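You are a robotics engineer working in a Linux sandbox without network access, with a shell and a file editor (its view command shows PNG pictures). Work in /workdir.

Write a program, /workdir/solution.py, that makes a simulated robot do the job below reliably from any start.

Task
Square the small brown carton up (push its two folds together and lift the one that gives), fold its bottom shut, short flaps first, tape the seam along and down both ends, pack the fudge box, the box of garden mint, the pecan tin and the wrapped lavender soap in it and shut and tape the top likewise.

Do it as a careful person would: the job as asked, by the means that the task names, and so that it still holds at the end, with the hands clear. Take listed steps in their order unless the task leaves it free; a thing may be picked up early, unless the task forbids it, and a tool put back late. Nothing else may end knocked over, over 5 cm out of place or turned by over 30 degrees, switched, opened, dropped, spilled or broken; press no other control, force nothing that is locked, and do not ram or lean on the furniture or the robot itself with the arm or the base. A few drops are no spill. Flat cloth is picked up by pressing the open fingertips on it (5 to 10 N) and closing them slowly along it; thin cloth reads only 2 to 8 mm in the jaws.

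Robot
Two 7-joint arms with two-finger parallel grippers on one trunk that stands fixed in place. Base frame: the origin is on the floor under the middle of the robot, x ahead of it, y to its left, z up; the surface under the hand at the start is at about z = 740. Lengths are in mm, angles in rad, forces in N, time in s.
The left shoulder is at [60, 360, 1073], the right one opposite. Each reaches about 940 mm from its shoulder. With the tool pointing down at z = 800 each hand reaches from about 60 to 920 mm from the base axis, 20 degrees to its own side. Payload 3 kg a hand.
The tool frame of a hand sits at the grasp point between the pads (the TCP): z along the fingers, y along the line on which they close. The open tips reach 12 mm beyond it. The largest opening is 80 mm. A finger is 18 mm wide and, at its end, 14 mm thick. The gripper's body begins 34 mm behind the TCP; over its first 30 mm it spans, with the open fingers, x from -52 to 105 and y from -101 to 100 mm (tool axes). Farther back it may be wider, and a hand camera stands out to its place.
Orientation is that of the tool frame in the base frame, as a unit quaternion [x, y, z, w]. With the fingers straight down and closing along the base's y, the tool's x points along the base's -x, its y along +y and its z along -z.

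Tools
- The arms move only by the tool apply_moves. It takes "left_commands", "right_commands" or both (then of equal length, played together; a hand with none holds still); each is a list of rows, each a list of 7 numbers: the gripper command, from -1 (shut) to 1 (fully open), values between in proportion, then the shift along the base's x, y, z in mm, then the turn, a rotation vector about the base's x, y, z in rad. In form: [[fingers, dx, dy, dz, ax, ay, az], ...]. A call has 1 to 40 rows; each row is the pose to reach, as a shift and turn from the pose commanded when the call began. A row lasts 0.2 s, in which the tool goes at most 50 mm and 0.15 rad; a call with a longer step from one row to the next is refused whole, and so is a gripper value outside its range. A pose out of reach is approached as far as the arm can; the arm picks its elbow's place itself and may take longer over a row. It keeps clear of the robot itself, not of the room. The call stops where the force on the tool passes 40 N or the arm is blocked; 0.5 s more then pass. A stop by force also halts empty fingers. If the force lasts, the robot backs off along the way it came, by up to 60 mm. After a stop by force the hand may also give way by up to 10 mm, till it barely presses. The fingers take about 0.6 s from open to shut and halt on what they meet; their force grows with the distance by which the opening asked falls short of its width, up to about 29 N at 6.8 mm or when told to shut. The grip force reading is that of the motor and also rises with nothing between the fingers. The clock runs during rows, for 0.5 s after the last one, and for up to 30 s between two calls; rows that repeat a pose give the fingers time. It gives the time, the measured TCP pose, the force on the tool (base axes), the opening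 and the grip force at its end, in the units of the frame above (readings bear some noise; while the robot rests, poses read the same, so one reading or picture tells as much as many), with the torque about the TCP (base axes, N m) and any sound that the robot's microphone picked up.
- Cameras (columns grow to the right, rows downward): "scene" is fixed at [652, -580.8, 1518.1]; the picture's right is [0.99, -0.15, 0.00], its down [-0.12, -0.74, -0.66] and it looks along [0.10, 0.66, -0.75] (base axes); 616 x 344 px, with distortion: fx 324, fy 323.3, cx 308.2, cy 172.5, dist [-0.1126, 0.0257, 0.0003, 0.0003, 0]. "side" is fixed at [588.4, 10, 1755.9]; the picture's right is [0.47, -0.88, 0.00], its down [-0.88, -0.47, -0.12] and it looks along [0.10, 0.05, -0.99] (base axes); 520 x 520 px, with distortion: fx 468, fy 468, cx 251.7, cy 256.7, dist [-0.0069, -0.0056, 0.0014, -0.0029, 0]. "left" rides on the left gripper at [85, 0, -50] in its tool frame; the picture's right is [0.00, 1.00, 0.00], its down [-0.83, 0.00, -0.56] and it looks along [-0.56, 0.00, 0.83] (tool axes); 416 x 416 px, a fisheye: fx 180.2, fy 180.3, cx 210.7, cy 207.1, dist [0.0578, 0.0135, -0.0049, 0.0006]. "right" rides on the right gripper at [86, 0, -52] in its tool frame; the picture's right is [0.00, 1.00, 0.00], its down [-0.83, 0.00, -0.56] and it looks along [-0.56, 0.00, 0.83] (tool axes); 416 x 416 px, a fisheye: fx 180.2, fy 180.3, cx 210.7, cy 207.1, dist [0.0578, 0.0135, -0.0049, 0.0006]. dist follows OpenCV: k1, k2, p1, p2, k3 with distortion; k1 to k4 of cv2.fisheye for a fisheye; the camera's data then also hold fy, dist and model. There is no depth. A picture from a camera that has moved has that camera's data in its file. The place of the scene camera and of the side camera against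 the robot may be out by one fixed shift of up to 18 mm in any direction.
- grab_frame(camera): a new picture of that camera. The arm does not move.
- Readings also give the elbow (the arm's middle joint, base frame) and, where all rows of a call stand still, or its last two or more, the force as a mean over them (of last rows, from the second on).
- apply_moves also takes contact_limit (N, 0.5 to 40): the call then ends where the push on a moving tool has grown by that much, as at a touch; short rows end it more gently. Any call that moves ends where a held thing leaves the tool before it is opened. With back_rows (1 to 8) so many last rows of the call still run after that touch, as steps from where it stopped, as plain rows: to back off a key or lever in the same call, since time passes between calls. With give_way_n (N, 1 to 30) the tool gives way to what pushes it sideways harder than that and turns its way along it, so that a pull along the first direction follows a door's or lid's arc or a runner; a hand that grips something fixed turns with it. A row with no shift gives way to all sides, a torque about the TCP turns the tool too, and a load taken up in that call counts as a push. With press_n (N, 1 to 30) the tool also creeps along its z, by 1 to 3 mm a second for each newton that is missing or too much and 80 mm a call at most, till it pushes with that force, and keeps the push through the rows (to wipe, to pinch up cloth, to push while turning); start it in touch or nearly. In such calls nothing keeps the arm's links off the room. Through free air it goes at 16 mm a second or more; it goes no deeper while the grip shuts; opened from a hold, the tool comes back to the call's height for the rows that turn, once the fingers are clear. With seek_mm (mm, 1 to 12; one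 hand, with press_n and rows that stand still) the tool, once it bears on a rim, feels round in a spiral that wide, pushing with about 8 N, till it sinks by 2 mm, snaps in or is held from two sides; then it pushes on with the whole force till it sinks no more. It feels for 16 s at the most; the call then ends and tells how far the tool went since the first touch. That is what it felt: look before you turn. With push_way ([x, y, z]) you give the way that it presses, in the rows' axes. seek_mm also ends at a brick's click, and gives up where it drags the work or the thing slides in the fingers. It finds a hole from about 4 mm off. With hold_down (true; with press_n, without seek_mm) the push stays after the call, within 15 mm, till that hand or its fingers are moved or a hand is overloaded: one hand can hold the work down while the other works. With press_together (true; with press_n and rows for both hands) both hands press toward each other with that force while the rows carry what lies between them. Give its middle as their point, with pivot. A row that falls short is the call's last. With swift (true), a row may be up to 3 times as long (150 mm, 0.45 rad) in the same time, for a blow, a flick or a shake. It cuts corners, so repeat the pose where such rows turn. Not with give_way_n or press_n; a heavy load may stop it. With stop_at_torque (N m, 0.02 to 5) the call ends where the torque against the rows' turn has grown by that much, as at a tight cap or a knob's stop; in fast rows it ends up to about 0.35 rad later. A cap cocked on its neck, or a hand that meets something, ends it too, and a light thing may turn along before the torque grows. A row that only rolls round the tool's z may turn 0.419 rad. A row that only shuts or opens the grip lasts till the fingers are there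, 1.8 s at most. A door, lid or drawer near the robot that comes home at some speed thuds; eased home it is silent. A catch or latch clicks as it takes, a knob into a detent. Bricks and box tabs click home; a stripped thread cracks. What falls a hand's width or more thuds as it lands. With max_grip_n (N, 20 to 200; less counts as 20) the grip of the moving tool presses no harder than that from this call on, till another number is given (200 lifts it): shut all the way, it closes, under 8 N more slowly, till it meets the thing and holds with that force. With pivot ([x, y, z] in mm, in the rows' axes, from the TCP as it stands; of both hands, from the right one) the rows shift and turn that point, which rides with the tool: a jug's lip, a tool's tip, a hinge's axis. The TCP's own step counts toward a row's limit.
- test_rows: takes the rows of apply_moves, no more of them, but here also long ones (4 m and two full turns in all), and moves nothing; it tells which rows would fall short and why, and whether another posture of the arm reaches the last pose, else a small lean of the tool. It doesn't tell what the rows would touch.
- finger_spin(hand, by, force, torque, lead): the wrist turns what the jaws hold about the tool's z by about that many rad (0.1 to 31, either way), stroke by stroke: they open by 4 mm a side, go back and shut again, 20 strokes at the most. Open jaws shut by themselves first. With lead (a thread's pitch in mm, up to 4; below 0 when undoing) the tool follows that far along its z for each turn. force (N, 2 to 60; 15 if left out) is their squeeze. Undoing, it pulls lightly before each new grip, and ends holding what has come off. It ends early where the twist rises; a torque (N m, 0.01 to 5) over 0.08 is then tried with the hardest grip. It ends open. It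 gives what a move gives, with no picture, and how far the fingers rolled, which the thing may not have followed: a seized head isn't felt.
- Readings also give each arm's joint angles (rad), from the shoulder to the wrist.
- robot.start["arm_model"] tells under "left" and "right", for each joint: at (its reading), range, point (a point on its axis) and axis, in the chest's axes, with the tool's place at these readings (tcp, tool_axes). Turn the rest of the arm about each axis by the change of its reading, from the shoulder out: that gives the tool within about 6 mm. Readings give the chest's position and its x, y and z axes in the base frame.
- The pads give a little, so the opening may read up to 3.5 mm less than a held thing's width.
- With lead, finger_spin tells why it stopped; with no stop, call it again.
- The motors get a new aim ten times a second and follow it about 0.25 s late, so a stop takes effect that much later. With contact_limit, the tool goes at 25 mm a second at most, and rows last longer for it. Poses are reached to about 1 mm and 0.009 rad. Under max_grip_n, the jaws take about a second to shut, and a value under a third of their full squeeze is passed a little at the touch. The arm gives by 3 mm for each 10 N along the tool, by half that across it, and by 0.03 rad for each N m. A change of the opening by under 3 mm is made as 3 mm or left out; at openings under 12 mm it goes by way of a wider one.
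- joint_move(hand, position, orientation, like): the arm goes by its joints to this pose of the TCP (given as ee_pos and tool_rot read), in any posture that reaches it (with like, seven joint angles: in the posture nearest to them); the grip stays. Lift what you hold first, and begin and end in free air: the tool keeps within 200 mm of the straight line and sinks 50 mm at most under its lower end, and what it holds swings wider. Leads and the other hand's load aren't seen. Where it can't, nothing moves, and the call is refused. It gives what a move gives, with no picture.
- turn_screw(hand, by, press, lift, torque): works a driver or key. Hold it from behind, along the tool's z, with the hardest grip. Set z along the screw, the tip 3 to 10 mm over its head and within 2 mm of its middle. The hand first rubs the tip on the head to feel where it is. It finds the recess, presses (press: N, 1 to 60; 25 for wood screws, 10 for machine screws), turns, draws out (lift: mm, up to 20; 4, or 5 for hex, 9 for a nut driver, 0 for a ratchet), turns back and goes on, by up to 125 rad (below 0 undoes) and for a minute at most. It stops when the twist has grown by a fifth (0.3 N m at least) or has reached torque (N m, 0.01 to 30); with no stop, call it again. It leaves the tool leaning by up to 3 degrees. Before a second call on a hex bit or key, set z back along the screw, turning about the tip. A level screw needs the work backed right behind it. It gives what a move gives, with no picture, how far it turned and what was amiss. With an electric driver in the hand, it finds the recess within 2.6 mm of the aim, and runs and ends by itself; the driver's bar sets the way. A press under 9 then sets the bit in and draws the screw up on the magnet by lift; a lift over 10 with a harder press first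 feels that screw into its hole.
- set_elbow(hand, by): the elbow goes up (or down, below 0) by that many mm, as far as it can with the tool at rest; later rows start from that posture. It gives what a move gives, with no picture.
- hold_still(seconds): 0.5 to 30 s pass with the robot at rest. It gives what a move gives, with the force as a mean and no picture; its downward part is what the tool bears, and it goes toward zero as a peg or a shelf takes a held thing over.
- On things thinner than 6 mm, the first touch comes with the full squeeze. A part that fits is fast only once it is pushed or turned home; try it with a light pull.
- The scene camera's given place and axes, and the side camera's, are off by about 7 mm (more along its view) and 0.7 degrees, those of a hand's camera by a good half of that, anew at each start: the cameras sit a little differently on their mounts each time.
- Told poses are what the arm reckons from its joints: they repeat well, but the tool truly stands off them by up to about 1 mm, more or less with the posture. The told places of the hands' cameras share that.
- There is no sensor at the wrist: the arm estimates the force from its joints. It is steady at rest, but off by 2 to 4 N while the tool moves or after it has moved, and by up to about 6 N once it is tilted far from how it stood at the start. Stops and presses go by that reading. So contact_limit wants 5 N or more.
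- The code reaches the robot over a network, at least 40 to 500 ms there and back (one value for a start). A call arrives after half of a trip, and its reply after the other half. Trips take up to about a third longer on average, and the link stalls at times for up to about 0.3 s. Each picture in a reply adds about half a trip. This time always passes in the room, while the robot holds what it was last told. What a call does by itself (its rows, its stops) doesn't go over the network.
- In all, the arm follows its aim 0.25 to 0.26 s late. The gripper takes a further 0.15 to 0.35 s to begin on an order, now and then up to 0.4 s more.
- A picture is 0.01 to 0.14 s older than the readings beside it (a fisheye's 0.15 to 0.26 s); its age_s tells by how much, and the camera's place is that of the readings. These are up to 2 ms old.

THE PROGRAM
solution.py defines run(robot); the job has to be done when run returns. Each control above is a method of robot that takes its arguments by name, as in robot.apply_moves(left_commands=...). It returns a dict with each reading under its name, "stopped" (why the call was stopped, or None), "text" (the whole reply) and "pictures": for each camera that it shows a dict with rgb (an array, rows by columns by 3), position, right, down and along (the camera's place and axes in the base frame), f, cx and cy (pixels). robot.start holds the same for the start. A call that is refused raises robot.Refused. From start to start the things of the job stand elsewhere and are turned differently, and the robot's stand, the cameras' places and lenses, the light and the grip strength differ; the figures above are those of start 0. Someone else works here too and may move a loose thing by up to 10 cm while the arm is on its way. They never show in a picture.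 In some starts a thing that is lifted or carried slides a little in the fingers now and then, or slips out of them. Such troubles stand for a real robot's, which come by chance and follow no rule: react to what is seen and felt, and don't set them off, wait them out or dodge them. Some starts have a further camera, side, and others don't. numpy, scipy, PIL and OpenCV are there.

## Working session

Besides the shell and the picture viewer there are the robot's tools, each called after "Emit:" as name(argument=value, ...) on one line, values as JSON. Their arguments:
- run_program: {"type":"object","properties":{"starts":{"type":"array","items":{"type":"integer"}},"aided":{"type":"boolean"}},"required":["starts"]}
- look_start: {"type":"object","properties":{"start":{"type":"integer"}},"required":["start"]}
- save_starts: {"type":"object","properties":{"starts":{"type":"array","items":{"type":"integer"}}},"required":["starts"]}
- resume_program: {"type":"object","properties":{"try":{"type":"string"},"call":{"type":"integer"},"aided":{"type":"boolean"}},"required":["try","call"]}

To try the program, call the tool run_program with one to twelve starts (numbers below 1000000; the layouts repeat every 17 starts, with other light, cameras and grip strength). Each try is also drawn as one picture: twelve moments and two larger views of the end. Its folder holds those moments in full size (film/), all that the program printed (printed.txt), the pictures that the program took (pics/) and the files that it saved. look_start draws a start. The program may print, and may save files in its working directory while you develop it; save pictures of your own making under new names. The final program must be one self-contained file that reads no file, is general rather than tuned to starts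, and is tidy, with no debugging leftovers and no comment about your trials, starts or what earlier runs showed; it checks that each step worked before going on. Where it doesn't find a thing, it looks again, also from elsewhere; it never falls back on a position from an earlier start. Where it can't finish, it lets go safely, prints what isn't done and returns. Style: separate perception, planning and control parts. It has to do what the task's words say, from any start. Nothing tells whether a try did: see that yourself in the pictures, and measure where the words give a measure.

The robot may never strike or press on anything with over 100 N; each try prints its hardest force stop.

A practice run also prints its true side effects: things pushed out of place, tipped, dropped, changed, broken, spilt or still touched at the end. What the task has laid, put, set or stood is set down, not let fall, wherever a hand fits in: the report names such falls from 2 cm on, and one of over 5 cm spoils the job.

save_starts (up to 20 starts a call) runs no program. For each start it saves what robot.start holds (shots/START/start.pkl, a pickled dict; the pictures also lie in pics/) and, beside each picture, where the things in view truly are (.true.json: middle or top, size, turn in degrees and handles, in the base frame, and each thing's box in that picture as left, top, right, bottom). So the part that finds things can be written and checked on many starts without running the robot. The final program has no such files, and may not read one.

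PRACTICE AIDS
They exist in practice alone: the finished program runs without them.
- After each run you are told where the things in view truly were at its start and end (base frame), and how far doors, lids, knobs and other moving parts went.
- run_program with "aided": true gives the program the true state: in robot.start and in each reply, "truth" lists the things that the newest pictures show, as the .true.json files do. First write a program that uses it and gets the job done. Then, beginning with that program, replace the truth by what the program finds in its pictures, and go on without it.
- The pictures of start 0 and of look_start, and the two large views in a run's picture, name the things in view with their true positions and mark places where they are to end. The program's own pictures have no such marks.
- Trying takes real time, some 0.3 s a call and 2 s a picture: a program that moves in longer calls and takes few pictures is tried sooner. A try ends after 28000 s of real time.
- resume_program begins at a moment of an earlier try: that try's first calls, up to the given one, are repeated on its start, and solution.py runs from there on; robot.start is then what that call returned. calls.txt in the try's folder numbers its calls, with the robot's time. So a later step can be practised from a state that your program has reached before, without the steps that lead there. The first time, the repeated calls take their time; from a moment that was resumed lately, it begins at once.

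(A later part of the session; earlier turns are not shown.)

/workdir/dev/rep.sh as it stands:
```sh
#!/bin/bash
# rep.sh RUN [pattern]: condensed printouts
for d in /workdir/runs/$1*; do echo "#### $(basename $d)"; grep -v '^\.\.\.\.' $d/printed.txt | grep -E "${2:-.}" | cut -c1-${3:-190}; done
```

Emit:
run_program(starts=[56,59,60,61,62,64,65,66,67], aided=true)

```text
start 56: the program ran to its end; ended at 773 s after 352 calls; force stops 0; side effects: none; picture: runs/096_start56/film.png
truly, at the start (base frame, mm): small brown carton middle [612.0, -3.0, 742.0], turned -59.0 degrees; fudge box middle [712.0, 317.0, 760.0], turned 138.0 degrees; small brown carton inside top [573.0, -26.0, 818.0], turned -59.0 degrees; box of garden mint middle [644.0, 243.0, 764.0], turned 138.0 degrees; pecan tin middle [640.0, 382.0, 763.0], turned 138.0 degrees; wrapped lavender soap middle [576.0, 312.0, 757.0], turned 138.0 degrees; small brown carton front bottom flap middle [535.0, -48.0, 742.0], turned to 0.0 degrees (shut 90.0, open 0.0); small brown carton back bottom flap middle [612.0, -177.0, 751.0], turned to 0.0 degrees (shut 90.0, open 0.0); small brown carton left bottom flap middle [523.0, -20.0, 748.0], turned to 0.0 degrees (shut 90.0, open 0.0); small brown carton right bottom flap middle [631.0, -201.0, 744.0], turned to -0.0 degrees (shut 90.0, open 0.0); lid middle [650.0, 660.0, 1010.0], turned 90.0 degrees; small brown carton back wall middle [688.0, -131.0, 751.0], turned to 178.0 degrees (shut 90.0, open 0.0); small brown carton left wall middle [596.0, 23.0, 748.0], turned to 2.0 degrees (shut 90.0, open 0.0); small brown carton right wall middle [704.0, -158.0, 744.0], turned to 2.0 degrees (shut 90.0, open 0.0); wooden gift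 tray middle [645.0, 310.0, 745.0], turned 138.0 degrees; water bottle middle [650.0, 660.0, 906.0], turned 90.0 degrees
truly, at the end (base frame, mm): small brown carton middle [602.0, -153.0, 792.0], turned 160.0 degrees; fudge box middle [614.0, -108.0, 759.0], turned 71.0 degrees; small brown carton inside top [628.0, -81.0, 748.0], turned 160.0 degrees; box of garden mint middle [637.0, -42.0, 767.0], turned 160.0 degrees; pecan tin middle [637.0, -43.0, 806.0], turned -169.0 degrees; wrapped lavender soap middle [614.0, -110.0, 788.0], turned 161.0 degrees; small brown carton left top flap middle [689.0, -104.0, 839.0], turned to 90.0 degrees (shut 90.0, open 0.0); small brown carton right top flap middle [561.0, -55.0, 839.0], turned to 90.2 degrees (shut 90.0, open 0.0); small brown carton front top flap middle [615.0, -117.0, 843.0], turned to 90.3 degrees (shut 90.0, open 0.0); small brown carton back top flap middle [635.0, -43.0, 843.0], turned to 90.3 degrees (shut 90.0, open 0.0); small brown carton left wall middle [726.0, -116.0, 792.0], turned to 87.5 degrees (shut 90.0, open 0.0); small brown carton right wall middle [524.0, -44.0, 792.0], turned to 87.5 degrees (shut 90.0, open 0.0); small brown carton back wall middle [648.0, -7.0, 792.0], turned to 92.5 degrees (shut 90.0, open 0.0); small brown carton left bottom flap middle [689.0, -104.0, 745.0], turned to 89.7 degrees (shut 90.0, open 0.0); blue tape gun middle [702.0, -350.0, 769.0], turned 7.0 degrees; small brown carton front bottom flap middle [615.0, -117.0, 742.0], turned to 90.0 degrees (shut 90.0, open 0.0)
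truly, parts that move: small brown carton front bottom flap turns from 90 (shut) to 0 (open) degrees: 0 at the start, -7 to 90.3 on the way, 90 at the end; small brown carton back bottom flap turns from 90 (shut) to 0 (open) degrees: 0 at the start, -6.8 to 90.3 on the way, 90 at the end; small brown carton left bottom flap turns from 90 (shut) to 0 (open) degrees: 0 at the start, 0 to 150.2 on the way, 89.7 at the end; small brown carton right bottom flap turns from 90 (shut) to 0 (open) degrees: -0 at the start, -0 to 150.6 on the way, 89.7 at the end; small brown carton back wall turns from 90 (shut) to 0 (open) degrees: 178 at the start, 45 to 178 on the way, 92.5 at the end; small brown carton left wall turns from 90 (shut) to 0 (open) degrees: 2 at the start, 2 to 135 on the way, 87.5 at the end; small brown carton right wall turns from 90 (shut) to 0 (open) degrees: 2 at the start, 2 to 135 on the way, 87.5 at the end; small brown carton left top flap turns from 90 (shut) to 0 (open) degrees: 0 at the start, -0.2 to 149 on the way, 90 at the end

start 59: the program ran to its end; ended at 763 s after 352 calls; force stops 0; side effects: none; picture: runs/096_start59/film.png
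truly, at the start (base frame, mm): small brown carton middle [624.0, -102.0, 742.0], turned -88.0 degrees; fudge box middle [643.0, 136.0, 760.0], turned 53.0 degrees; small brown carton inside top [579.0, -103.0, 818.0], turned -88.0 degrees; box of garden mint middle [564.0, 197.0, 764.0], turned 53.0 degrees; pecan tin middle [702.0, 213.0, 763.0], turned 53.0 degrees; wrapped lavender soap middle [626.0, 271.0, 757.0], turned 53.0 degrees; small brown carton back bottom flap middle [539.0, -254.0, 751.0], turned to 0.0 degrees (shut 90.0, open 0.0); small brown carton back wall middle [628.0, -251.0, 751.0], turned to 178.0 degrees (shut 90.0, open 0.0); small brown carton front bottom flap middle [535.0, -104.0, 742.0], turned to 0.0 degrees (shut 90.0, open 0.0); small brown carton left bottom flap middle [538.0, -74.0, 748.0], turned to 0.0 degrees (shut 90.0, open 0.0); lid middle [650.0, 560.0, 1010.0], turned 90.0 degrees; small brown carton left wall middle [623.0, -71.0, 748.0], turned to 2.0 degrees (shut 90.0, open 0.0); wooden gift tray middle [631.0, 202.0, 745.0], turned 53.0 degrees; small brown carton back top flap middle [716.0, -249.0, 751.0], turned to 0.0 degrees (shut 90.0, open 0.0); small brown carton front top flap middle [712.0, -99.0, 742.0], turned to 0.0 degrees (shut 90.0, open 0.0); small brown carton left top flap middle [708.0, -69.0, 748.0], turned to 0.0 degrees (shut 90.0, open 0.0)
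truly, at the end (base frame, mm): small brown carton middle [600.0, -196.0, 792.0], turned 159.0 degrees; fudge box middle [614.0, -152.0, 759.0], turned 69.0 degrees; small brown carton inside top [628.0, -124.0, 748.0], turned 159.0 degrees; box of garden mint middle [639.0, -87.0, 767.0], turned -21.0 degrees; pecan tin middle [639.0, -86.0, 806.0], turned 119.0 degrees; wrapped lavender soap middle [613.0, -151.0, 788.0], turned -22.0 degrees; small brown carton left top flap middle [688.0, -149.0, 839.0], turned to 90.0 degrees (shut 90.0, open 0.0); small brown carton right top flap middle [561.0, -97.0, 839.0], turned to 90.0 degrees (shut 90.0, open 0.0); small brown carton front top flap middle [614.0, -160.0, 843.0], turned to 90.3 degrees (shut 90.0, open 0.0); small brown carton back top flap middle [635.0, -86.0, 843.0], turned to 90.3 degrees (shut 90.0, open 0.0); small brown carton left wall middle [725.0, -161.0, 792.0], turned to 87.6 degrees (shut 90.0, open 0.0); small brown carton right wall middle [525.0, -85.0, 792.0], turned to 87.6 degrees (shut 90.0, open 0.0); small brown carton back wall middle [649.0, -50.0, 792.0], turned to 92.4 degrees (shut 90.0, open 0.0); small brown carton left bottom flap middle [688.0, -149.0, 745.0], turned to 89.7 degrees (shut 90.0, open 0.0); small brown carton front bottom flap middle [614.0, -160.0, 742.0], turned to 90.0 degrees (shut 90.0, open 0.0); small brown carton back bottom flap middle [635.0, -86.0, 742.0], turned to 90.0 degrees (shut 90.0, open 0.0)
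truly, parts that move: small brown carton back bottom flap turns from 90 (shut) to 0 (open) degrees: 0 at the start, -3.1 to 90.3 on the way, 90 at the end; small brown carton back wall turns from 90 (shut) to 0 (open) degrees: 178 at the start, 45 to 178 on the way, 92.4 at the end; small brown carton front bottom flap turns from 90 (shut) to 0 (open) degrees: 0 at the start, -3.6 to 90.3 on the way, 90 at the end; small brown carton left bottom flap turns from 90 (shut) to 0 (open) degrees: 0 at the start, 0 to 149.9 on the way, 89.7 at the end; small brown carton left wall turns from 90 (shut) to 0 (open) degrees: 2 at the start, 2 to 135 on the way, 87.6 at the end; small brown carton back top flap turns from 90 (shut) to 0 (open) degrees: 0 at the start, -122.4 to 90.3 on the way, 90.3 at the end; small brown carton front top flap turns from 90 (shut) to 0 (open) degrees: 0 at the start, -123.5 to 90.3 on the way, 90.3 at the end; small brown carton left top flap turns from 90 (shut) to 0 (open) degrees: 0 at the start, -0.5 to 148.8 on the way, 90 at the end

start 60: the program ran to its end; ended at 787 s after 352 calls; force stops 0; side effects: none; picture: runs/096_start60/film.png
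truly, at the start (base frame, mm): fudge box middle [717.0, 283.0, 760.0], turned 157.0 degrees; small brown carton inside top [643.0, -39.0, 818.0], turned -103.0 degrees; box of garden mint middle [678.0, 191.0, 764.0], turned 157.0 degrees; pecan tin middle [628.0, 321.0, 763.0], turned 157.0 degrees; wrapped lavender soap middle [591.0, 234.0, 757.0], turned 157.0 degrees; small brown carton back wall middle [652.0, -195.0, 751.0], turned to 178.0 degrees (shut 90.0, open 0.0); small brown carton back bottom flap middle [566.0, -174.0, 751.0], turned to 0.0 degrees (shut 90.0, open 0.0); small brown carton back top flap middle [739.0, -215.0, 751.0], turned to 0.0 degrees (shut 90.0, open 0.0); small brown carton front bottom flap middle [600.0, -28.0, 742.0], turned to 0.0 degrees (shut 90.0, open 0.0); small brown carton left wall middle [693.0, -19.0, 748.0], turned to 2.0 degrees (shut 90.0, open 0.0); small brown carton front top flap middle [773.0, -69.0, 742.0], turned to 0.0 degrees (shut 90.0, open 0.0); small brown carton left bottom flap middle [611.0, 0.0, 748.0], turned to 0.0 degrees (shut 90.0, open 0.0); small brown carton left top flap middle [776.0, -39.0, 748.0], turned to 0.0 degrees (shut 90.0, open 0.0); blue tape gun middle [720.0, -474.0, 769.0], turned 27.0 degrees; wooden gift tray middle [656.0, 255.0, 745.0], turned 157.0 degrees; lid middle [700.0, 610.0, 1010.0], turned 90.0 degrees
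truly, at the end (base frame, mm): small brown carton middle [609.0, -182.0, 792.0], turned 160.0 degrees; fudge box middle [621.0, -137.0, 759.0], turned 71.0 degrees; small brown carton inside top [635.0, -109.0, 748.0], turned 160.0 degrees; box of garden mint middle [645.0, -69.0, 767.0], turned 160.0 degrees; pecan tin middle [645.0, -68.0, 806.0], turned -143.0 degrees; wrapped lavender soap middle [621.0, -137.0, 788.0], turned 161.0 degrees; small brown carton left top flap middle [696.0, -133.0, 839.0], turned to 90.1 degrees (shut 90.0, open 0.0); small brown carton right top flap middle [567.0, -84.0, 839.0], turned to 90.7 degrees (shut 90.0, open 0.0); small brown carton front top flap middle [622.0, -146.0, 843.0], turned to 90.3 degrees (shut 90.0, open 0.0); small brown carton left wall middle [732.0, -144.0, 792.0], turned to 87.5 degrees (shut 90.0, open 0.0); small brown carton back top flap middle [642.0, -71.0, 843.0], turned to 90.3 degrees (shut 90.0, open 0.0); small brown carton right wall middle [531.0, -72.0, 792.0], turned to 87.5 degrees (shut 90.0, open 0.0); small brown carton back wall middle [654.0, -35.0, 792.0], turned to 92.5 degrees (shut 90.0, open 0.0); small brown carton left bottom flap middle [696.0, -133.0, 745.0], turned to 89.7 degrees (shut 90.0, open 0.0); small brown carton front bottom flap middle [622.0, -146.0, 742.0], turned to 90.0 degrees (shut 90.0, open 0.0); small brown carton back bottom flap middle [642.0, -71.0, 742.0], turned to 90.0 degrees (shut 90.0, open 0.0)
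truly, parts that move: small brown carton back wall turns from 90 (shut) to 0 (open) degrees: 178 at the start, 45 to 178 on the way, 92.5 at the end; small brown carton back bottom flap turns from 90 (shut) to 0 (open) degrees: 0 at the start, -5.5 to 90.3 on the way, 90 at the end; small brown carton back top flap turns from 90 (shut) to 0 (open) degrees: 0 at the start, -121.5 to 90.3 on the way, 90.3 at the end; small brown carton front bottom flap turns from 90 (shut) to 0 (open) degrees: 0 at the start, -5.5 to 90.3 on the way, 90 at the end; small brown carton left wall turns from 90 (shut) to 0 (open) degrees: 2 at the start, 2 to 135 on the way, 87.5 at the end; small brown carton front top flap turns from 90 (shut) to 0 (open) degrees: 0 at the start, -122.9 to 90.3 on the way, 90.3 at the end; small brown carton left bottom flap turns from 90 (shut) to 0 (open) degrees: 0 at the start, 0 to 150.1 on the way, 89.7 at the end; small brown carton left top flap turns from 90 (shut) to 0 (open) degrees: 0 at the start, -0.2 to 148.6 on the way, 90.1 at the end

start 61: the program ran to its end; ended at 827 s after 350 calls; force stops 0; side effects: none; picture: runs/096_start61/film.png
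truly, at the start (base frame, mm): small brown carton middle [616.0, -111.0, 742.0], turned -98.0 degrees; fudge box middle [689.0, 176.0, 760.0], turned 115.0 degrees; small brown carton inside top [572.0, -105.0, 818.0], turned -98.0 degrees; box of garden mint middle [599.0, 133.0, 764.0], turned 115.0 degrees; pecan tin middle [648.0, 263.0, 763.0], turned 115.0 degrees; wrapped lavender soap middle [562.0, 223.0, 757.0], turned 115.0 degrees; small brown carton back bottom flap middle [508.0, -247.0, 751.0], turned to 0.0 degrees (shut 90.0, open 0.0); wooden gift tray middle [625.0, 195.0, 745.0], turned 115.0 degrees; small brown carton back wall middle [596.0, -259.0, 751.0], turned to 178.0 degrees (shut 90.0, open 0.0); small brown carton front bottom flap middle [528.0, -99.0, 742.0], turned to 0.0 degrees (shut 90.0, open 0.0); small brown carton right bottom flap middle [508.0, -278.0, 744.0], turned to -0.0 degrees (shut 90.0, open 0.0); small brown carton left bottom flap middle [536.0, -70.0, 748.0], turned to 0.0 degrees (shut 90.0, open 0.0); small brown carton right wall middle [592.0, -289.0, 744.0], turned to 2.0 degrees (shut 90.0, open 0.0); small brown carton left wall middle [620.0, -81.0, 748.0], turned to 2.0 degrees (shut 90.0, open 0.0); water bottle middle [650.0, 560.0, 906.0], turned 90.0 degrees; small brown carton back top flap middle [684.0, -271.0, 751.0], turned to 0.0 degrees (shut 90.0, open 0.0)
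truly, at the end (base frame, mm): small brown carton middle [601.0, -210.0, 792.0], turned 160.0 degrees; fudge box middle [613.0, -166.0, 759.0], turned 70.0 degrees; small brown carton inside top [627.0, -138.0, 748.0], turned 160.0 degrees; box of garden mint middle [637.0, -100.0, 767.0], turned -21.0 degrees; pecan tin middle [638.0, -100.0, 806.0], turned 179.0 degrees; wrapped lavender soap middle [612.0, -167.0, 788.0], turned 159.0 degrees; small brown carton left top flap middle [688.0, -162.0, 839.0], turned to 90.1 degrees (shut 90.0, open 0.0); small brown carton right top flap middle [561.0, -112.0, 839.0], turned to 90.0 degrees (shut 90.0, open 0.0); small brown carton front top flap middle [614.0, -174.0, 843.0], turned to 90.3 degrees (shut 90.0, open 0.0); small brown carton left wall middle [725.0, -174.0, 792.0], turned to 87.5 degrees (shut 90.0, open 0.0); small brown carton back top flap middle [635.0, -99.0, 843.0], turned to 90.3 degrees (shut 90.0, open 0.0); small brown carton right wall middle [524.0, -100.0, 792.0], turned to 87.5 degrees (shut 90.0, open 0.0); small brown carton back wall middle [648.0, -64.0, 792.0], turned to 92.5 degrees (shut 90.0, open 0.0); small brown carton left bottom flap middle [688.0, -162.0, 745.0], turned to 89.7 degrees (shut 90.0, open 0.0); small brown carton front bottom flap middle [614.0, -174.0, 742.0], turned to 90.0 degrees (shut 90.0, open 0.0); small brown carton back bottom flap middle [635.0, -99.0, 742.0], turned to 90.0 degrees (shut 90.0, open 0.0)
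truly, parts that move: small brown carton back bottom flap turns from 90 (shut) to 0 (open) degrees: 0 at the start, -4.5 to 90.3 on the way, 90 at the end; small brown carton back wall turns from 90 (shut) to 0 (open) degrees: 178 at the start, 45 to 178 on the way, 92.5 at the end; small brown carton front bottom flap turns from 90 (shut) to 0 (open) degrees: 0 at the start, -4.4 to 90.3 on the way, 90 at the end; small brown carton right bottom flap turns from 90 (shut) to 0 (open) degrees: -0 at the start, -0 to 150 on the way, 89.7 at the end; small brown carton left bottom flap turns from 90 (shut) to 0 (open) degrees: 0 at the start, 0 to 150.2 on the way, 89.7 at the end; small brown carton right wall turns from 90 (shut) to 0 (open) degrees: 2 at the start, 2 to 135 on the way, 87.5 at the end; small brown carton left wall turns from 90 (shut) to 0 (open) degrees: 2 at the start, 2 to 135 on the way, 87.5 at the end; small brown carton back top flap turns from 90 (shut) to 0 (open) degrees: 0 at the start, -122.5 to 90.3 on the way, 90.3 at the end

start 62: the program ran to its end; ended at 882 s after 400 calls; force stops 0; side effects: none; picture: runs/096_start62/film.png
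truly, at the start (base frame, mm): small brown carton middle [706.0, -170.0, 742.0], turned -70.0 degrees; fudge box middle [727.0, 101.0, 760.0], turned 79.0 degrees; small brown carton inside top [664.0, -185.0, 818.0], turned -70.0 degrees; box of garden mint middle [629.0, 119.0, 764.0], turned 79.0 degrees; pecan tin middle [745.0, 196.0, 763.0], turned 79.0 degrees; wrapped lavender soap middle [652.0, 214.0, 757.0], turned 79.0 degrees; wooden gift tray middle [686.0, 154.0, 745.0], turned 79.0 degrees; small brown carton left bottom flap middle [616.0, -170.0, 748.0], turned to 0.0 degrees (shut 90.0, open 0.0); small brown carton front bottom flap middle [622.0, -200.0, 742.0], turned to 0.0 degrees (shut 90.0, open 0.0); small brown carton back bottom flap middle [673.0, -341.0, 751.0], turned to 0.0 degrees (shut 90.0, open 0.0); small brown carton left wall middle [696.0, -142.0, 748.0], turned to 2.0 degrees (shut 90.0, open 0.0); small brown carton right bottom flap middle [686.0, -368.0, 744.0], turned to -0.0 degrees (shut 90.0, open 0.0); small brown carton back wall middle [756.0, -311.0, 751.0], turned to 178.0 degrees (shut 90.0, open 0.0); water bottle middle [700.0, 510.0, 906.0], turned 90.0 degrees; small brown carton left top flap middle [776.0, -113.0, 748.0], turned to 0.0 degrees (shut 90.0, open 0.0); fish oil capsule middle [420.0, 513.0, 810.0], turned 2.0 degrees
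truly, at the end (base frame, mm): small brown carton middle [609.0, -218.0, 792.0], turned 160.0 degrees; fudge box middle [622.0, -173.0, 759.0], turned 71.0 degrees; small brown carton inside top [635.0, -146.0, 748.0], turned 160.0 degrees; box of garden mint middle [646.0, -107.0, 767.0], turned 160.0 degrees; pecan tin middle [647.0, -106.0, 806.0], turned 147.0 degrees; wrapped lavender soap middle [621.0, -173.0, 788.0], turned 159.0 degrees; small brown carton left top flap middle [696.0, -170.0, 839.0], turned to 90.0 degrees (shut 90.0, open 0.0); small brown carton right top flap middle [568.0, -120.0, 839.0], turned to 90.0 degrees (shut 90.0, open 0.0); small brown carton front top flap middle [622.0, -182.0, 843.0], turned to 90.3 degrees (shut 90.0, open 0.0); small brown carton left wall middle [733.0, -182.0, 792.0], turned to 87.5 degrees (shut 90.0, open 0.0); small brown carton back top flap middle [643.0, -108.0, 843.0], turned to 90.3 degrees (shut 90.0, open 0.0); small brown carton right wall middle [532.0, -108.0, 792.0], turned to 87.5 degrees (shut 90.0, open 0.0); small brown carton back wall middle [656.0, -72.0, 792.0], turned to 92.5 degrees (shut 90.0, open 0.0); small brown carton left bottom flap middle [696.0, -170.0, 745.0], turned to 89.7 degrees (shut 90.0, open 0.0); small brown carton front bottom flap middle [622.0, -182.0, 742.0], turned to 90.0 degrees (shut 90.0, open 0.0); small brown carton back bottom flap middle [643.0, -108.0, 742.0], turned to 90.0 degrees (shut 90.0, open 0.0)
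truly, parts that move: small brown carton left bottom flap turns from 90 (shut) to 0 (open) degrees: 0 at the start, 0 to 148.8 on the way, 89.7 at the end; small brown carton front bottom flap turns from 90 (shut) to 0 (open) degrees: 0 at the start, -1.5 to 90.3 on the way, 90 at the end; small brown carton back bottom flap turns from 90 (shut) to 0 (open) degrees: 0 at the start, -1.5 to 90.3 on the way, 90 at the end; small brown carton left wall turns from 90 (shut) to 0 (open) degrees: 2 at the start, 2 to 135 on the way, 87.5 at the end; small brown carton right bottom flap turns from 90 (shut) to 0 (open) degrees: -0 at the start, -0.1 to 150.2 on the way, 89.7 at the end; small brown carton back wall turns from 90 (shut) to 0 (open) degrees: 178 at the start, 45 to 178 on the way, 92.5 at the end; small brown carton left top flap turns from 90 (shut) to 0 (open) degrees: 0 at the start, -0.2 to 148.9 on the way, 90 at the end; small brown carton front top flap turns from 90 (shut) to 0 (open) degrees: 0 at the start, -123.2 to 90.3 on the way, 90.3 at the end

start 64: the program ran to its end; ended at 374 s after 182 calls; force stops 0; side effects: none; picture: runs/096_start64/film.png
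truly, at the start (base frame, mm): small brown carton middle [739.0, -126.0, 742.0], turned -118.0 degrees; fudge box middle [572.0, 120.0, 760.0], turned -10.0 degrees; small brown carton inside top [700.0, -105.0, 818.0], turned -118.0 degrees; box of garden mint middle [590.0, 218.0, 764.0], turned -10.0 degrees; pecan tin middle [667.0, 102.0, 763.0], turned -10.0 degrees; wrapped lavender soap middle [684.0, 196.0, 757.0], turned -10.0 degrees; small brown carton back wall middle [670.0, -259.0, 751.0], turned to 178.0 degrees (shut 90.0, open 0.0); small brown carton back bottom flap middle [591.0, -217.0, 751.0], turned to 0.0 degrees (shut 90.0, open 0.0); small brown carton back top flap middle [748.0, -300.0, 751.0], turned to 0.0 degrees (shut 90.0, open 0.0); wooden gift tray middle [625.0, 161.0, 745.0], turned -10.0 degrees; small brown carton front bottom flap middle [660.0, -85.0, 742.0], turned to 0.0 degrees (shut 90.0, open 0.0); lid middle [700.0, 510.0, 1010.0], turned 90.0 degrees; small brown carton left wall middle [753.0, -99.0, 748.0], turned to 2.0 degrees (shut 90.0, open 0.0); small brown carton left bottom flap middle [678.0, -60.0, 748.0], turned to 0.0 degrees (shut 90.0, open 0.0); blue tape gun middle [732.0, -529.0, 769.0], turned 4.0 degrees; small brown carton front top flap middle [818.0, -167.0, 742.0], turned to 0.0 degrees (shut 90.0, open 0.0)
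truly, at the end (base frame, mm): small brown carton middle [592.0, 134.0, 935.0], turned 2.0 degrees; fudge box middle [572.0, 121.0, 760.0], turned -10.0 degrees; box of garden mint middle [589.0, 219.0, 764.0], turned -10.0 degrees; pecan tin middle [668.0, 115.0, 763.0], turned -9.0 degrees; wrapped lavender soap middle [684.0, 197.0, 757.0], turned -10.0 degrees; small brown carton front top flap middle [595.0, 45.0, 935.0], turned to 1.6 degrees (shut 90.0, open 0.0); small brown carton right top flap middle [709.0, 52.0, 865.0], turned to 0.0 degrees (shut 90.0, open 0.0); small brown carton front bottom flap middle [591.0, 208.0, 903.0], turned to 52.7 degrees (shut 90.0, open 0.0); small brown carton right wall middle [706.0, 137.0, 864.0], turned to 87.4 degrees (shut 90.0, open 0.0); small brown carton left top flap middle [495.0, 45.0, 853.0], turned to 0.0 degrees (shut 90.0, open 0.0); small brown carton right bottom flap middle [667.0, 182.0, 860.0], turned to 90.6 degrees (shut 90.0, open 0.0); small brown carton left wall middle [493.0, 130.0, 852.0], turned to 87.4 degrees (shut 90.0, open 0.0); small brown carton left bottom flap middle [529.0, 178.0, 855.0], turned to 90.5 degrees (shut 90.0, open 0.0); small brown carton back top flap middle [609.0, 44.0, 782.0], turned to -0.2 degrees (shut 90.0, open 0.0); small brown carton back wall middle [607.0, 133.0, 782.0], turned to 92.6 degrees (shut 90.0, open 0.0); small brown carton back bottom flap middle [603.0, 207.0, 811.0], turned to 51.9 degrees (shut 90.0, open 0.0)
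truly, parts that move: small brown carton back wall turns from 90 (shut) to 0 (open) degrees: 178 at the start, 45 to 178 on the way, 92.6 at the end; small brown carton back bottom flap turns from 90 (shut) to 0 (open) degrees: 0 at the start, -3.7 to 90.2 on the way, 51.9 at the end; small brown carton back top flap turns from 90 (shut) to 0 (open) degrees: 0 at the start, -0.9 to 0.9 on the way, -0.2 at the end; small brown carton front bottom flap turns from 90 (shut) to 0 (open) degrees: 0 at the start, -3.7 to 90 on the way, 52.7 at the end; small brown carton left wall turns from 90 (shut) to 0 (open) degrees: 2 at the start, 2 to 135 on the way, 87.4 at the end; small brown carton left bottom flap turns from 90 (shut) to 0 (open) degrees: 0 at the start, 0 to 149.8 on the way, 90.5 at the end; small brown carton front top flap turns from 90 (shut) to 0 (open) degrees: 0 at the start, 0 to 1.6 on the way, 1.6 at the end; small brown carton left top flap turns from 90 (shut) to 0 (open) degrees: 0 at the start, 0 to 0 on the way, 0 at the end

start 65: the program ran to its end; ended at 743 s after 343 calls; force stops 0; side effects: none; picture: runs/096_start65/film.png
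truly, at the start (base frame, mm): small brown carton middle [649.0, -68.0, 742.0], turned -99.0 degrees; fudge box middle [535.0, 125.0, 760.0], turned 6.0 degrees; small brown carton inside top [604.0, -61.0, 818.0], turned -99.0 degrees; box of garden mint middle [524.0, 225.0, 764.0], turned 6.0 degrees; pecan tin middle [632.0, 136.0, 763.0], turned 6.0 degrees; wrapped lavender soap middle [621.0, 230.0, 757.0], turned 6.0 degrees; small brown carton back bottom flap middle [538.0, -203.0, 751.0], turned to 0.0 degrees (shut 90.0, open 0.0); small brown carton right bottom flap middle [537.0, -233.0, 744.0], turned to -0.0 degrees (shut 90.0, open 0.0); small brown carton back wall middle [626.0, -216.0, 751.0], turned to 178.0 degrees (shut 90.0, open 0.0); small brown carton front bottom flap middle [561.0, -55.0, 742.0], turned to 0.0 degrees (shut 90.0, open 0.0); small brown carton left bottom flap middle [569.0, -25.0, 748.0], turned to 0.0 degrees (shut 90.0, open 0.0); small brown carton right wall middle [621.0, -246.0, 744.0], turned to 2.0 degrees (shut 90.0, open 0.0); wooden gift tray middle [575.0, 180.0, 745.0], turned 6.0 degrees; small brown carton left wall middle [653.0, -39.0, 748.0], turned to 2.0 degrees (shut 90.0, open 0.0); small brown carton back top flap middle [713.0, -230.0, 751.0], turned to 0.0 degrees (shut 90.0, open 0.0); small brown carton right top flap middle [705.0, -259.0, 744.0], turned to -0.0 degrees (shut 90.0, open 0.0)
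truly, at the end (base frame, mm): small brown carton middle [597.0, -196.0, 792.0], turned 160.0 degrees; fudge box middle [611.0, -150.0, 759.0], turned 71.0 degrees; small brown carton inside top [623.0, -124.0, 748.0], turned 160.0 degrees; box of garden mint middle [633.0, -84.0, 767.0], turned -20.0 degrees; pecan tin middle [634.0, -83.0, 806.0], turned 83.0 degrees; wrapped lavender soap middle [610.0, -152.0, 788.0], turned -19.0 degrees; small brown carton left top flap middle [684.0, -148.0, 839.0], turned to 90.0 degrees (shut 90.0, open 0.0); small brown carton right top flap middle [556.0, -98.0, 839.0], turned to 90.1 degrees (shut 90.0, open 0.0); small brown carton front top flap middle [610.0, -161.0, 843.0], turned to 90.3 degrees (shut 90.0, open 0.0); small brown carton left wall middle [720.0, -160.0, 792.0], turned to 87.5 degrees (shut 90.0, open 0.0); small brown carton back top flap middle [630.0, -86.0, 843.0], turned to 90.3 degrees (shut 90.0, open 0.0); small brown carton right wall middle [520.0, -87.0, 792.0], turned to 87.5 degrees (shut 90.0, open 0.0); small brown carton back wall middle [643.0, -50.0, 792.0], turned to 92.5 degrees (shut 90.0, open 0.0); small brown carton left bottom flap middle [684.0, -148.0, 745.0], turned to 89.7 degrees (shut 90.0, open 0.0); small brown carton front bottom flap middle [610.0, -161.0, 742.0], turned to 90.0 degrees (shut 90.0, open 0.0); small brown carton back bottom flap middle [630.0, -86.0, 742.0], turned to 90.0 degrees (shut 90.0, open 0.0)
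truly, parts that move: small brown carton back bottom flap turns from 90 (shut) to 0 (open) degrees: 0 at the start, -4.1 to 90.3 on the way, 90 at the end; small brown carton right bottom flap turns from 90 (shut) to 0 (open) degrees: -0 at the start, -0 to 150 on the way, 89.7 at the end; small brown carton back wall turns from 90 (shut) to 0 (open) degrees: 178 at the start, 45 to 178 on the way, 92.5 at the end; small brown carton front bottom flap turns from 90 (shut) to 0 (open) degrees: 0 at the start, -3.6 to 90.3 on the way, 90 at the end; small brown carton left bottom flap turns from 90 (shut) to 0 (open) degrees: 0 at the start, 0 to 149.9 on the way, 89.7 at the end; small brown carton right wall turns from 90 (shut) to 0 (open) degrees: 2 at the start, 2 to 135 on the way, 87.5 at the end; small brown carton left wall turns from 90 (shut) to 0 (open) degrees: 2 at the start, 2 to 135 on the way, 87.5 at the end; small brown carton back top flap turns from 90 (shut) to 0 (open) degrees: 0 at the start, -121.8 to 90.3 on the way, 90.3 at the end

start 66: the program ran to its end; ended at 785 s after 353 calls; force stops 0; side effects: none; picture: runs/096_start66/film.png
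truly, at the start (base frame, mm): small brown carton middle [586.0, -53.0, 742.0], turned -67.0 degrees; fudge box middle [616.0, 178.0, 760.0], turned 23.0 degrees; small brown carton inside top [545.0, -70.0, 818.0], turned -67.0 degrees; box of garden mint middle [577.0, 270.0, 764.0], turned 23.0 degrees; pecan tin middle [705.0, 216.0, 763.0], turned 23.0 degrees; wrapped lavender soap middle [668.0, 304.0, 757.0], turned 23.0 degrees; small brown carton back bottom flap middle [563.0, -226.0, 751.0], turned to 0.0 degrees (shut 90.0, open 0.0); small brown carton back wall middle [645.0, -191.0, 751.0], turned to 178.0 degrees (shut 90.0, open 0.0); small brown carton front bottom flap middle [504.0, -88.0, 742.0], turned to 0.0 degrees (shut 90.0, open 0.0); small brown carton left bottom flap middle [496.0, -58.0, 748.0], turned to 0.0 degrees (shut 90.0, open 0.0); lid middle [650.0, 610.0, 1010.0], turned 90.0 degrees; small brown carton back top flap middle [727.0, -156.0, 751.0], turned to 0.0 degrees (shut 90.0, open 0.0); small brown carton left wall middle [574.0, -25.0, 748.0], turned to 2.0 degrees (shut 90.0, open 0.0); small brown carton front top flap middle [668.0, -18.0, 742.0], turned to 0.0 degrees (shut 90.0, open 0.0); small brown carton left top flap middle [652.0, 8.0, 748.0], turned to 0.0 degrees (shut 90.0, open 0.0); water bottle middle [650.0, 610.0, 906.0], turned 90.0 degrees
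truly, at the end (base frame, mm): small brown carton middle [600.0, -181.0, 792.0], turned 160.0 degrees; fudge box middle [613.0, -135.0, 759.0], turned 69.0 degrees; small brown carton inside top [626.0, -109.0, 748.0], turned 160.0 degrees; box of garden mint middle [635.0, -70.0, 767.0], turned -21.0 degrees; pecan tin middle [636.0, -69.0, 806.0], turned 91.0 degrees; wrapped lavender soap middle [611.0, -138.0, 788.0], turned -19.0 degrees; small brown carton left top flap middle [687.0, -133.0, 839.0], turned to 90.1 degrees (shut 90.0, open 0.0); small brown carton right top flap middle [559.0, -83.0, 839.0], turned to 90.9 degrees (shut 90.0, open 0.0); small brown carton front top flap middle [613.0, -146.0, 843.0], turned to 90.3 degrees (shut 90.0, open 0.0); small brown carton left wall middle [724.0, -145.0, 792.0], turned to 87.5 degrees (shut 90.0, open 0.0); small brown carton back top flap middle [633.0, -71.0, 843.0], turned to 90.3 degrees (shut 90.0, open 0.0); small brown carton right wall middle [523.0, -71.0, 792.0], turned to 87.5 degrees (shut 90.0, open 0.0); small brown carton back wall middle [646.0, -35.0, 792.0], turned to 92.5 degrees (shut 90.0, open 0.0); small brown carton left bottom flap middle [687.0, -133.0, 745.0], turned to 89.7 degrees (shut 90.0, open 0.0); small brown carton front bottom flap middle [613.0, -146.0, 742.0], turned to 90.0 degrees (shut 90.0, open 0.0); small brown carton back bottom flap middle [633.0, -71.0, 742.0], turned to 90.0 degrees (shut 90.0, open 0.0)
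truly, parts that move: small brown carton back bottom flap turns from 90 (shut) to 0 (open) degrees: 0 at the start, -6.3 to 90.3 on the way, 90 at the end; small brown carton back wall turns from 90 (shut) to 0 (open) degrees: 178 at the start, 45 to 178 on the way, 92.5 at the end; small brown carton front bottom flap turns from 90 (shut) to 0 (open) degrees: 0 at the start, -6.1 to 90.3 on the way, 90 at the end; small brown carton left bottom flap turns from 90 (shut) to 0 (open) degrees: 0 at the start, 0 to 150.1 on the way, 89.7 at the end; small brown carton back top flap turns from 90 (shut) to 0 (open) degrees: 0 at the start, -120.9 to 90.3 on the way, 90.3 at the end; small brown carton left wall turns from 90 (shut) to 0 (open) degrees: 2 at the start, 2 to 135 on the way, 87.5 at the end; small brown carton front top flap turns from 90 (shut) to 0 (open) degrees: 0 at the start, -123.1 to 90.3 on the way, 90.3 at the end; small brown carton left top flap turns from 90 (shut) to 0 (open) degrees: 0 at the start, -0.1 to 148.7 on the way, 90.1 at the end

start 67: the program ran to its end; ended at 804 s after 359 calls; force stops 0; side effects: none; picture: runs/096_start67/film.png
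truly, at the start (base frame, mm): small brown carton middle [607.0, -87.0, 742.0], turned -6.0 degrees; fudge box middle [634.0, 135.0, 760.0], turned 46.0 degrees; small brown carton inside top [602.0, -131.0, 818.0], turned -6.0 degrees; box of garden mint middle [562.0, 204.0, 764.0], turned 46.0 degrees; pecan tin middle [701.0, 205.0, 763.0], turned 46.0 degrees; wrapped lavender soap middle [633.0, 271.0, 757.0], turned 46.0 degrees; lid middle [650.0, 560.0, 1010.0], turned 90.0 degrees; small brown carton left bottom flap middle [568.0, -168.0, 748.0], turned to 0.0 degrees (shut 90.0, open 0.0); small brown carton front bottom flap middle [597.0, -175.0, 742.0], turned to 0.0 degrees (shut 90.0, open 0.0); wooden gift tray middle [629.0, 202.0, 745.0], turned 46.0 degrees; water bottle middle [650.0, 560.0, 906.0], turned 90.0 degrees; small brown carton left wall middle [577.0, -84.0, 748.0], turned to 2.0 degrees (shut 90.0, open 0.0); small brown carton back bottom flap middle [746.0, -191.0, 751.0], turned to 0.0 degrees (shut 90.0, open 0.0); blue tape gun middle [664.0, -464.0, 769.0], turned -4.0 degrees; small brown carton back wall middle [756.0, -102.0, 751.0], turned to 178.0 degrees (shut 90.0, open 0.0); small brown carton left top flap middle [586.0, 1.0, 748.0], turned to 0.0 degrees (shut 90.0, open 0.0)
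truly, at the end (base frame, mm): small brown carton middle [599.0, -209.0, 792.0], turned 160.0 degrees; fudge box middle [612.0, -163.0, 759.0], turned 69.0 degrees; small brown carton inside top [625.0, -136.0, 748.0], turned 160.0 degrees; box of garden mint middle [637.0, -95.0, 767.0], turned -20.0 degrees; pecan tin middle [636.0, -98.0, 806.0], turned 114.0 degrees; wrapped lavender soap middle [612.0, -162.0, 788.0], turned -21.0 degrees; small brown carton left top flap middle [686.0, -160.0, 839.0], turned to 90.1 degrees (shut 90.0, open 0.0); small brown carton right top flap middle [558.0, -111.0, 839.0], turned to 90.1 degrees (shut 90.0, open 0.0); small brown carton front top flap middle [612.0, -173.0, 843.0], turned to 90.3 degrees (shut 90.0, open 0.0); small brown carton left wall middle [723.0, -171.0, 792.0], turned to 87.5 degrees (shut 90.0, open 0.0); small brown carton back top flap middle [632.0, -98.0, 843.0], turned to 90.3 degrees (shut 90.0, open 0.0); small brown carton right wall middle [522.0, -99.0, 792.0], turned to 87.5 degrees (shut 90.0, open 0.0); small brown carton back wall middle [645.0, -62.0, 792.0], turned to 92.5 degrees (shut 90.0, open 0.0); small brown carton left bottom flap middle [686.0, -160.0, 745.0], turned to 89.7 degrees (shut 90.0, open 0.0); small brown carton front bottom flap middle [612.0, -173.0, 742.0], turned to 90.0 degrees (shut 90.0, open 0.0); small brown carton back bottom flap middle [632.0, -98.0, 742.0], turned to 90.0 degrees (shut 90.0, open 0.0)
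truly, parts that move: small brown carton left bottom flap turns from 90 (shut) to 0 (open) degrees: 0 at the start, 0 to 149.9 on the way, 89.7 at the end; small brown carton front bottom flap turns from 90 (shut) to 0 (open) degrees: 0 at the start, -5.8 to 90.3 on the way, 90 at the end; small brown carton left wall turns from 90 (shut) to 0 (open) degrees: 2 at the start, 2 to 135 on the way, 87.5 at the end; small brown carton back bottom flap turns from 90 (shut) to 0 (open) degrees: 0 at the start, -6 to 90.3 on the way, 90 at the end; small brown carton back wall turns from 90 (shut) to 0 (open) degrees: 178 at the start, 45 to 178 on the way, 92.5 at the end; small brown carton left top flap turns from 90 (shut) to 0 (open) degrees: 0 at the start, -0.4 to 149 on the way, 90.1 at the end; small brown carton front top flap turns from 90 (shut) to 0 (open) degrees: 0 at the start, -123.2 to 90.3 on the way, 90.3 at the end; small brown carton back top flap turns from 90 (shut) to 0 (open) degrees: 0 at the start, -123.2 to 90.3 on the way, 90.3 at the end
```

```bash
cd /workdir; dev/rep.sh 096 'FAIL|anew|== end|Trace|Error|stopped|thud|None|slide|reach' 150; dev/rep.sh 096_start64 '[a-z]' 200 | sed -n '/== 3/,$p'
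```

```text
#### 096_start56
== end #352 t772
#### 096_start59
== end #352 t763
#### 096_start60
== end #352 t787
#### 096_start61
== end #350 t826
#### 096_start62
    #94 tape_seam:1802 F[-2  1  8][-2  0 -2] w80.0,0.0 stopped in row 17 (right hand): the held thing left the tool; the commanded pose is now th
Starting the step anew: stopped in row 17 (right hand): the held thing left the tool; the commanded pose is now the measured one.
== end #400 t882
#### 096_start64
    #97 tape_seam:1805 F[0 4 9][-2  1  3] w79.9,0.0 stopped in row 8 (right hand): the held thing left the tool; the commanded pose is now the heard: 
Starting the step anew: stopped in row 8 (right hand): the held thing left the tool; the commanded pose is now the measured one.
    #102 locate:1532 F[0 1 1][-2  0  2] w79.5,79.5  right hand out of reach, approached as far as the arm can: row 7 (row 7: joint 7 at its end (1 is 
  gun #107 None err None ([712.0, -290.0, 789.0], [676.0, 903.0], 90)
    #149 come_down_on:1884 F[1 1 2][-1 -1  2] w79.5,0.0 stopped in row 4 (right hand): the force on the tool changed by as much as was asked; the 
  look #173 t360 None a0.00 | true ying(599,134,2) c87 F[99, 98, 51, 48] 1.5s
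  look #176 t364 None a0.00 | true ying(599,134,2) c87 F[99, 98, 51, 48] 1.5s
  look #179 t368 None a0.00 | true ying(599,134,2) c87 F[99, 98, 51, 48] 1.7s
FAILED the carton is not to be seen
#### 096_start65
  gun #12 (689,-498,-14) a0.97 err None None
== end #343 t743
#### 096_start66
== end #353 t784
#### 096_start67
== end #359 t803
== 3 folding the bottom shut #52 t118
  look #59 t146 laps(631,-106,-85) c87 F[99, 98, -4, -4] a0.67 | true laps(632,-106,-85) c87 F[101, 100, -4, -4] 1.2s
  look #69 t167 laps(629,-149,-20) c88 F[99, 98, -3, 0] a0.77 | true laps(629,-150,-20) c87 F[94, 94, -4, -1] 0.6s
  look #76 t187 laps(629,-148,-21) c87 F[99, 98, 51, 48] a0.72 | true laps(629,-150,-20) c87 F[91, 91, 49, 50] 0.7s
== 4 taping the bottom #76 t187
  gun #81 (729,-527,4) a0.90 err [-2.5  2.1 -0.2] ('', [740.0, 798.0], 0)
  gun #88 (730,-526,4) a0.93 err [-2.1  2.8 -0.2] ('', [740.0, 798.0], 0)
    #92 tape gun in hand [-34.5  17.6  -1.5] w21.8 
    #97 tape_seam:1805 F[0 4 9][-2  1  3] w79.9,0.0 stopped in row 8 (right hand): the held thing left the tool; the commanded pose is now the heard: thud
Starting the step anew: stopped in row 8 (right hand): the held thing left the tool; the commanded pose is now the measured one.
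    #102 locate:1532 F[0 1 1][-2  0  2] w79.5,79.5  right hand out of reach, approached as far as the arm can: row 7 (row 7: joint 7 at its end (1 is at the shoul
    #103 jm travel right [-0.1, 0.6, -0.4, 1.5, 1.5, 1.5, 2.1] -> [ 0.   0.6 -0.3  1.3  0.2  1.3 -0.4] 
  gun #107 None err None ([712.0, -290.0, 789.0], [676.0, 903.0], 90)
  gun #109 (722,-293,172) a0.57 err [ 9.7 -2.7 -1.4] ('', [676.0, 903.0], 90)
  gun #114 (712,-290,172) a0.55 err [ 0.3  0.3 -0.7] ('', [676.0, 903.0], 90)
  gun #125 (721,-195,170) a0.59 err [ 1.1  0.4 -1.3] ('', [676.0, 903.0], 90)
  gun #130 (721,-195,-189) a0.55 err [ 0.9  0.2 -0.2] ('', [676.0, 903.0], 90)
  gun #141 (736,-86,169) a0.89 err [-0.3 -1.7  0.5] ('', [740.0, 798.0], 0)
  gun #146 (736,-85,169) a0.92 err [ 0.  -0.8  0.3] ('', [740.0, 798.0], 0)
    #149 come_down_on:1884 F[1 1 2][-1 -1  2] w79.5,0.0 stopped in row 4 (right hand): the force on the tool changed by as much as was asked; the 
  gun #157 (746,-474,138) a0.87 err [-0.9 -0.4  0.3] ('', [740.0, 798.0], 0)
    #161 tape gun in hand [-44.5  17.4  -2.2] w21.8 
  gun #170 (725,-526,4) a0.82 err [-2.4  1.7 -0.4] ('', [740.0, 798.0], 0)
  look #173 t360 None a0.00 | true ying(599,134,2) c87 F[99, 98, 51, 48] 1.5s
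  look #176 t364 None a0.00 | true ying(599,134,2) c87 F[99, 98, 51, 48] 1.5s
  look #179 t368 None a0.00 | true ying(599,134,2) c87 F[99, 98, 51, 48] 1.7s
FAILED the carton is not to be seen
```

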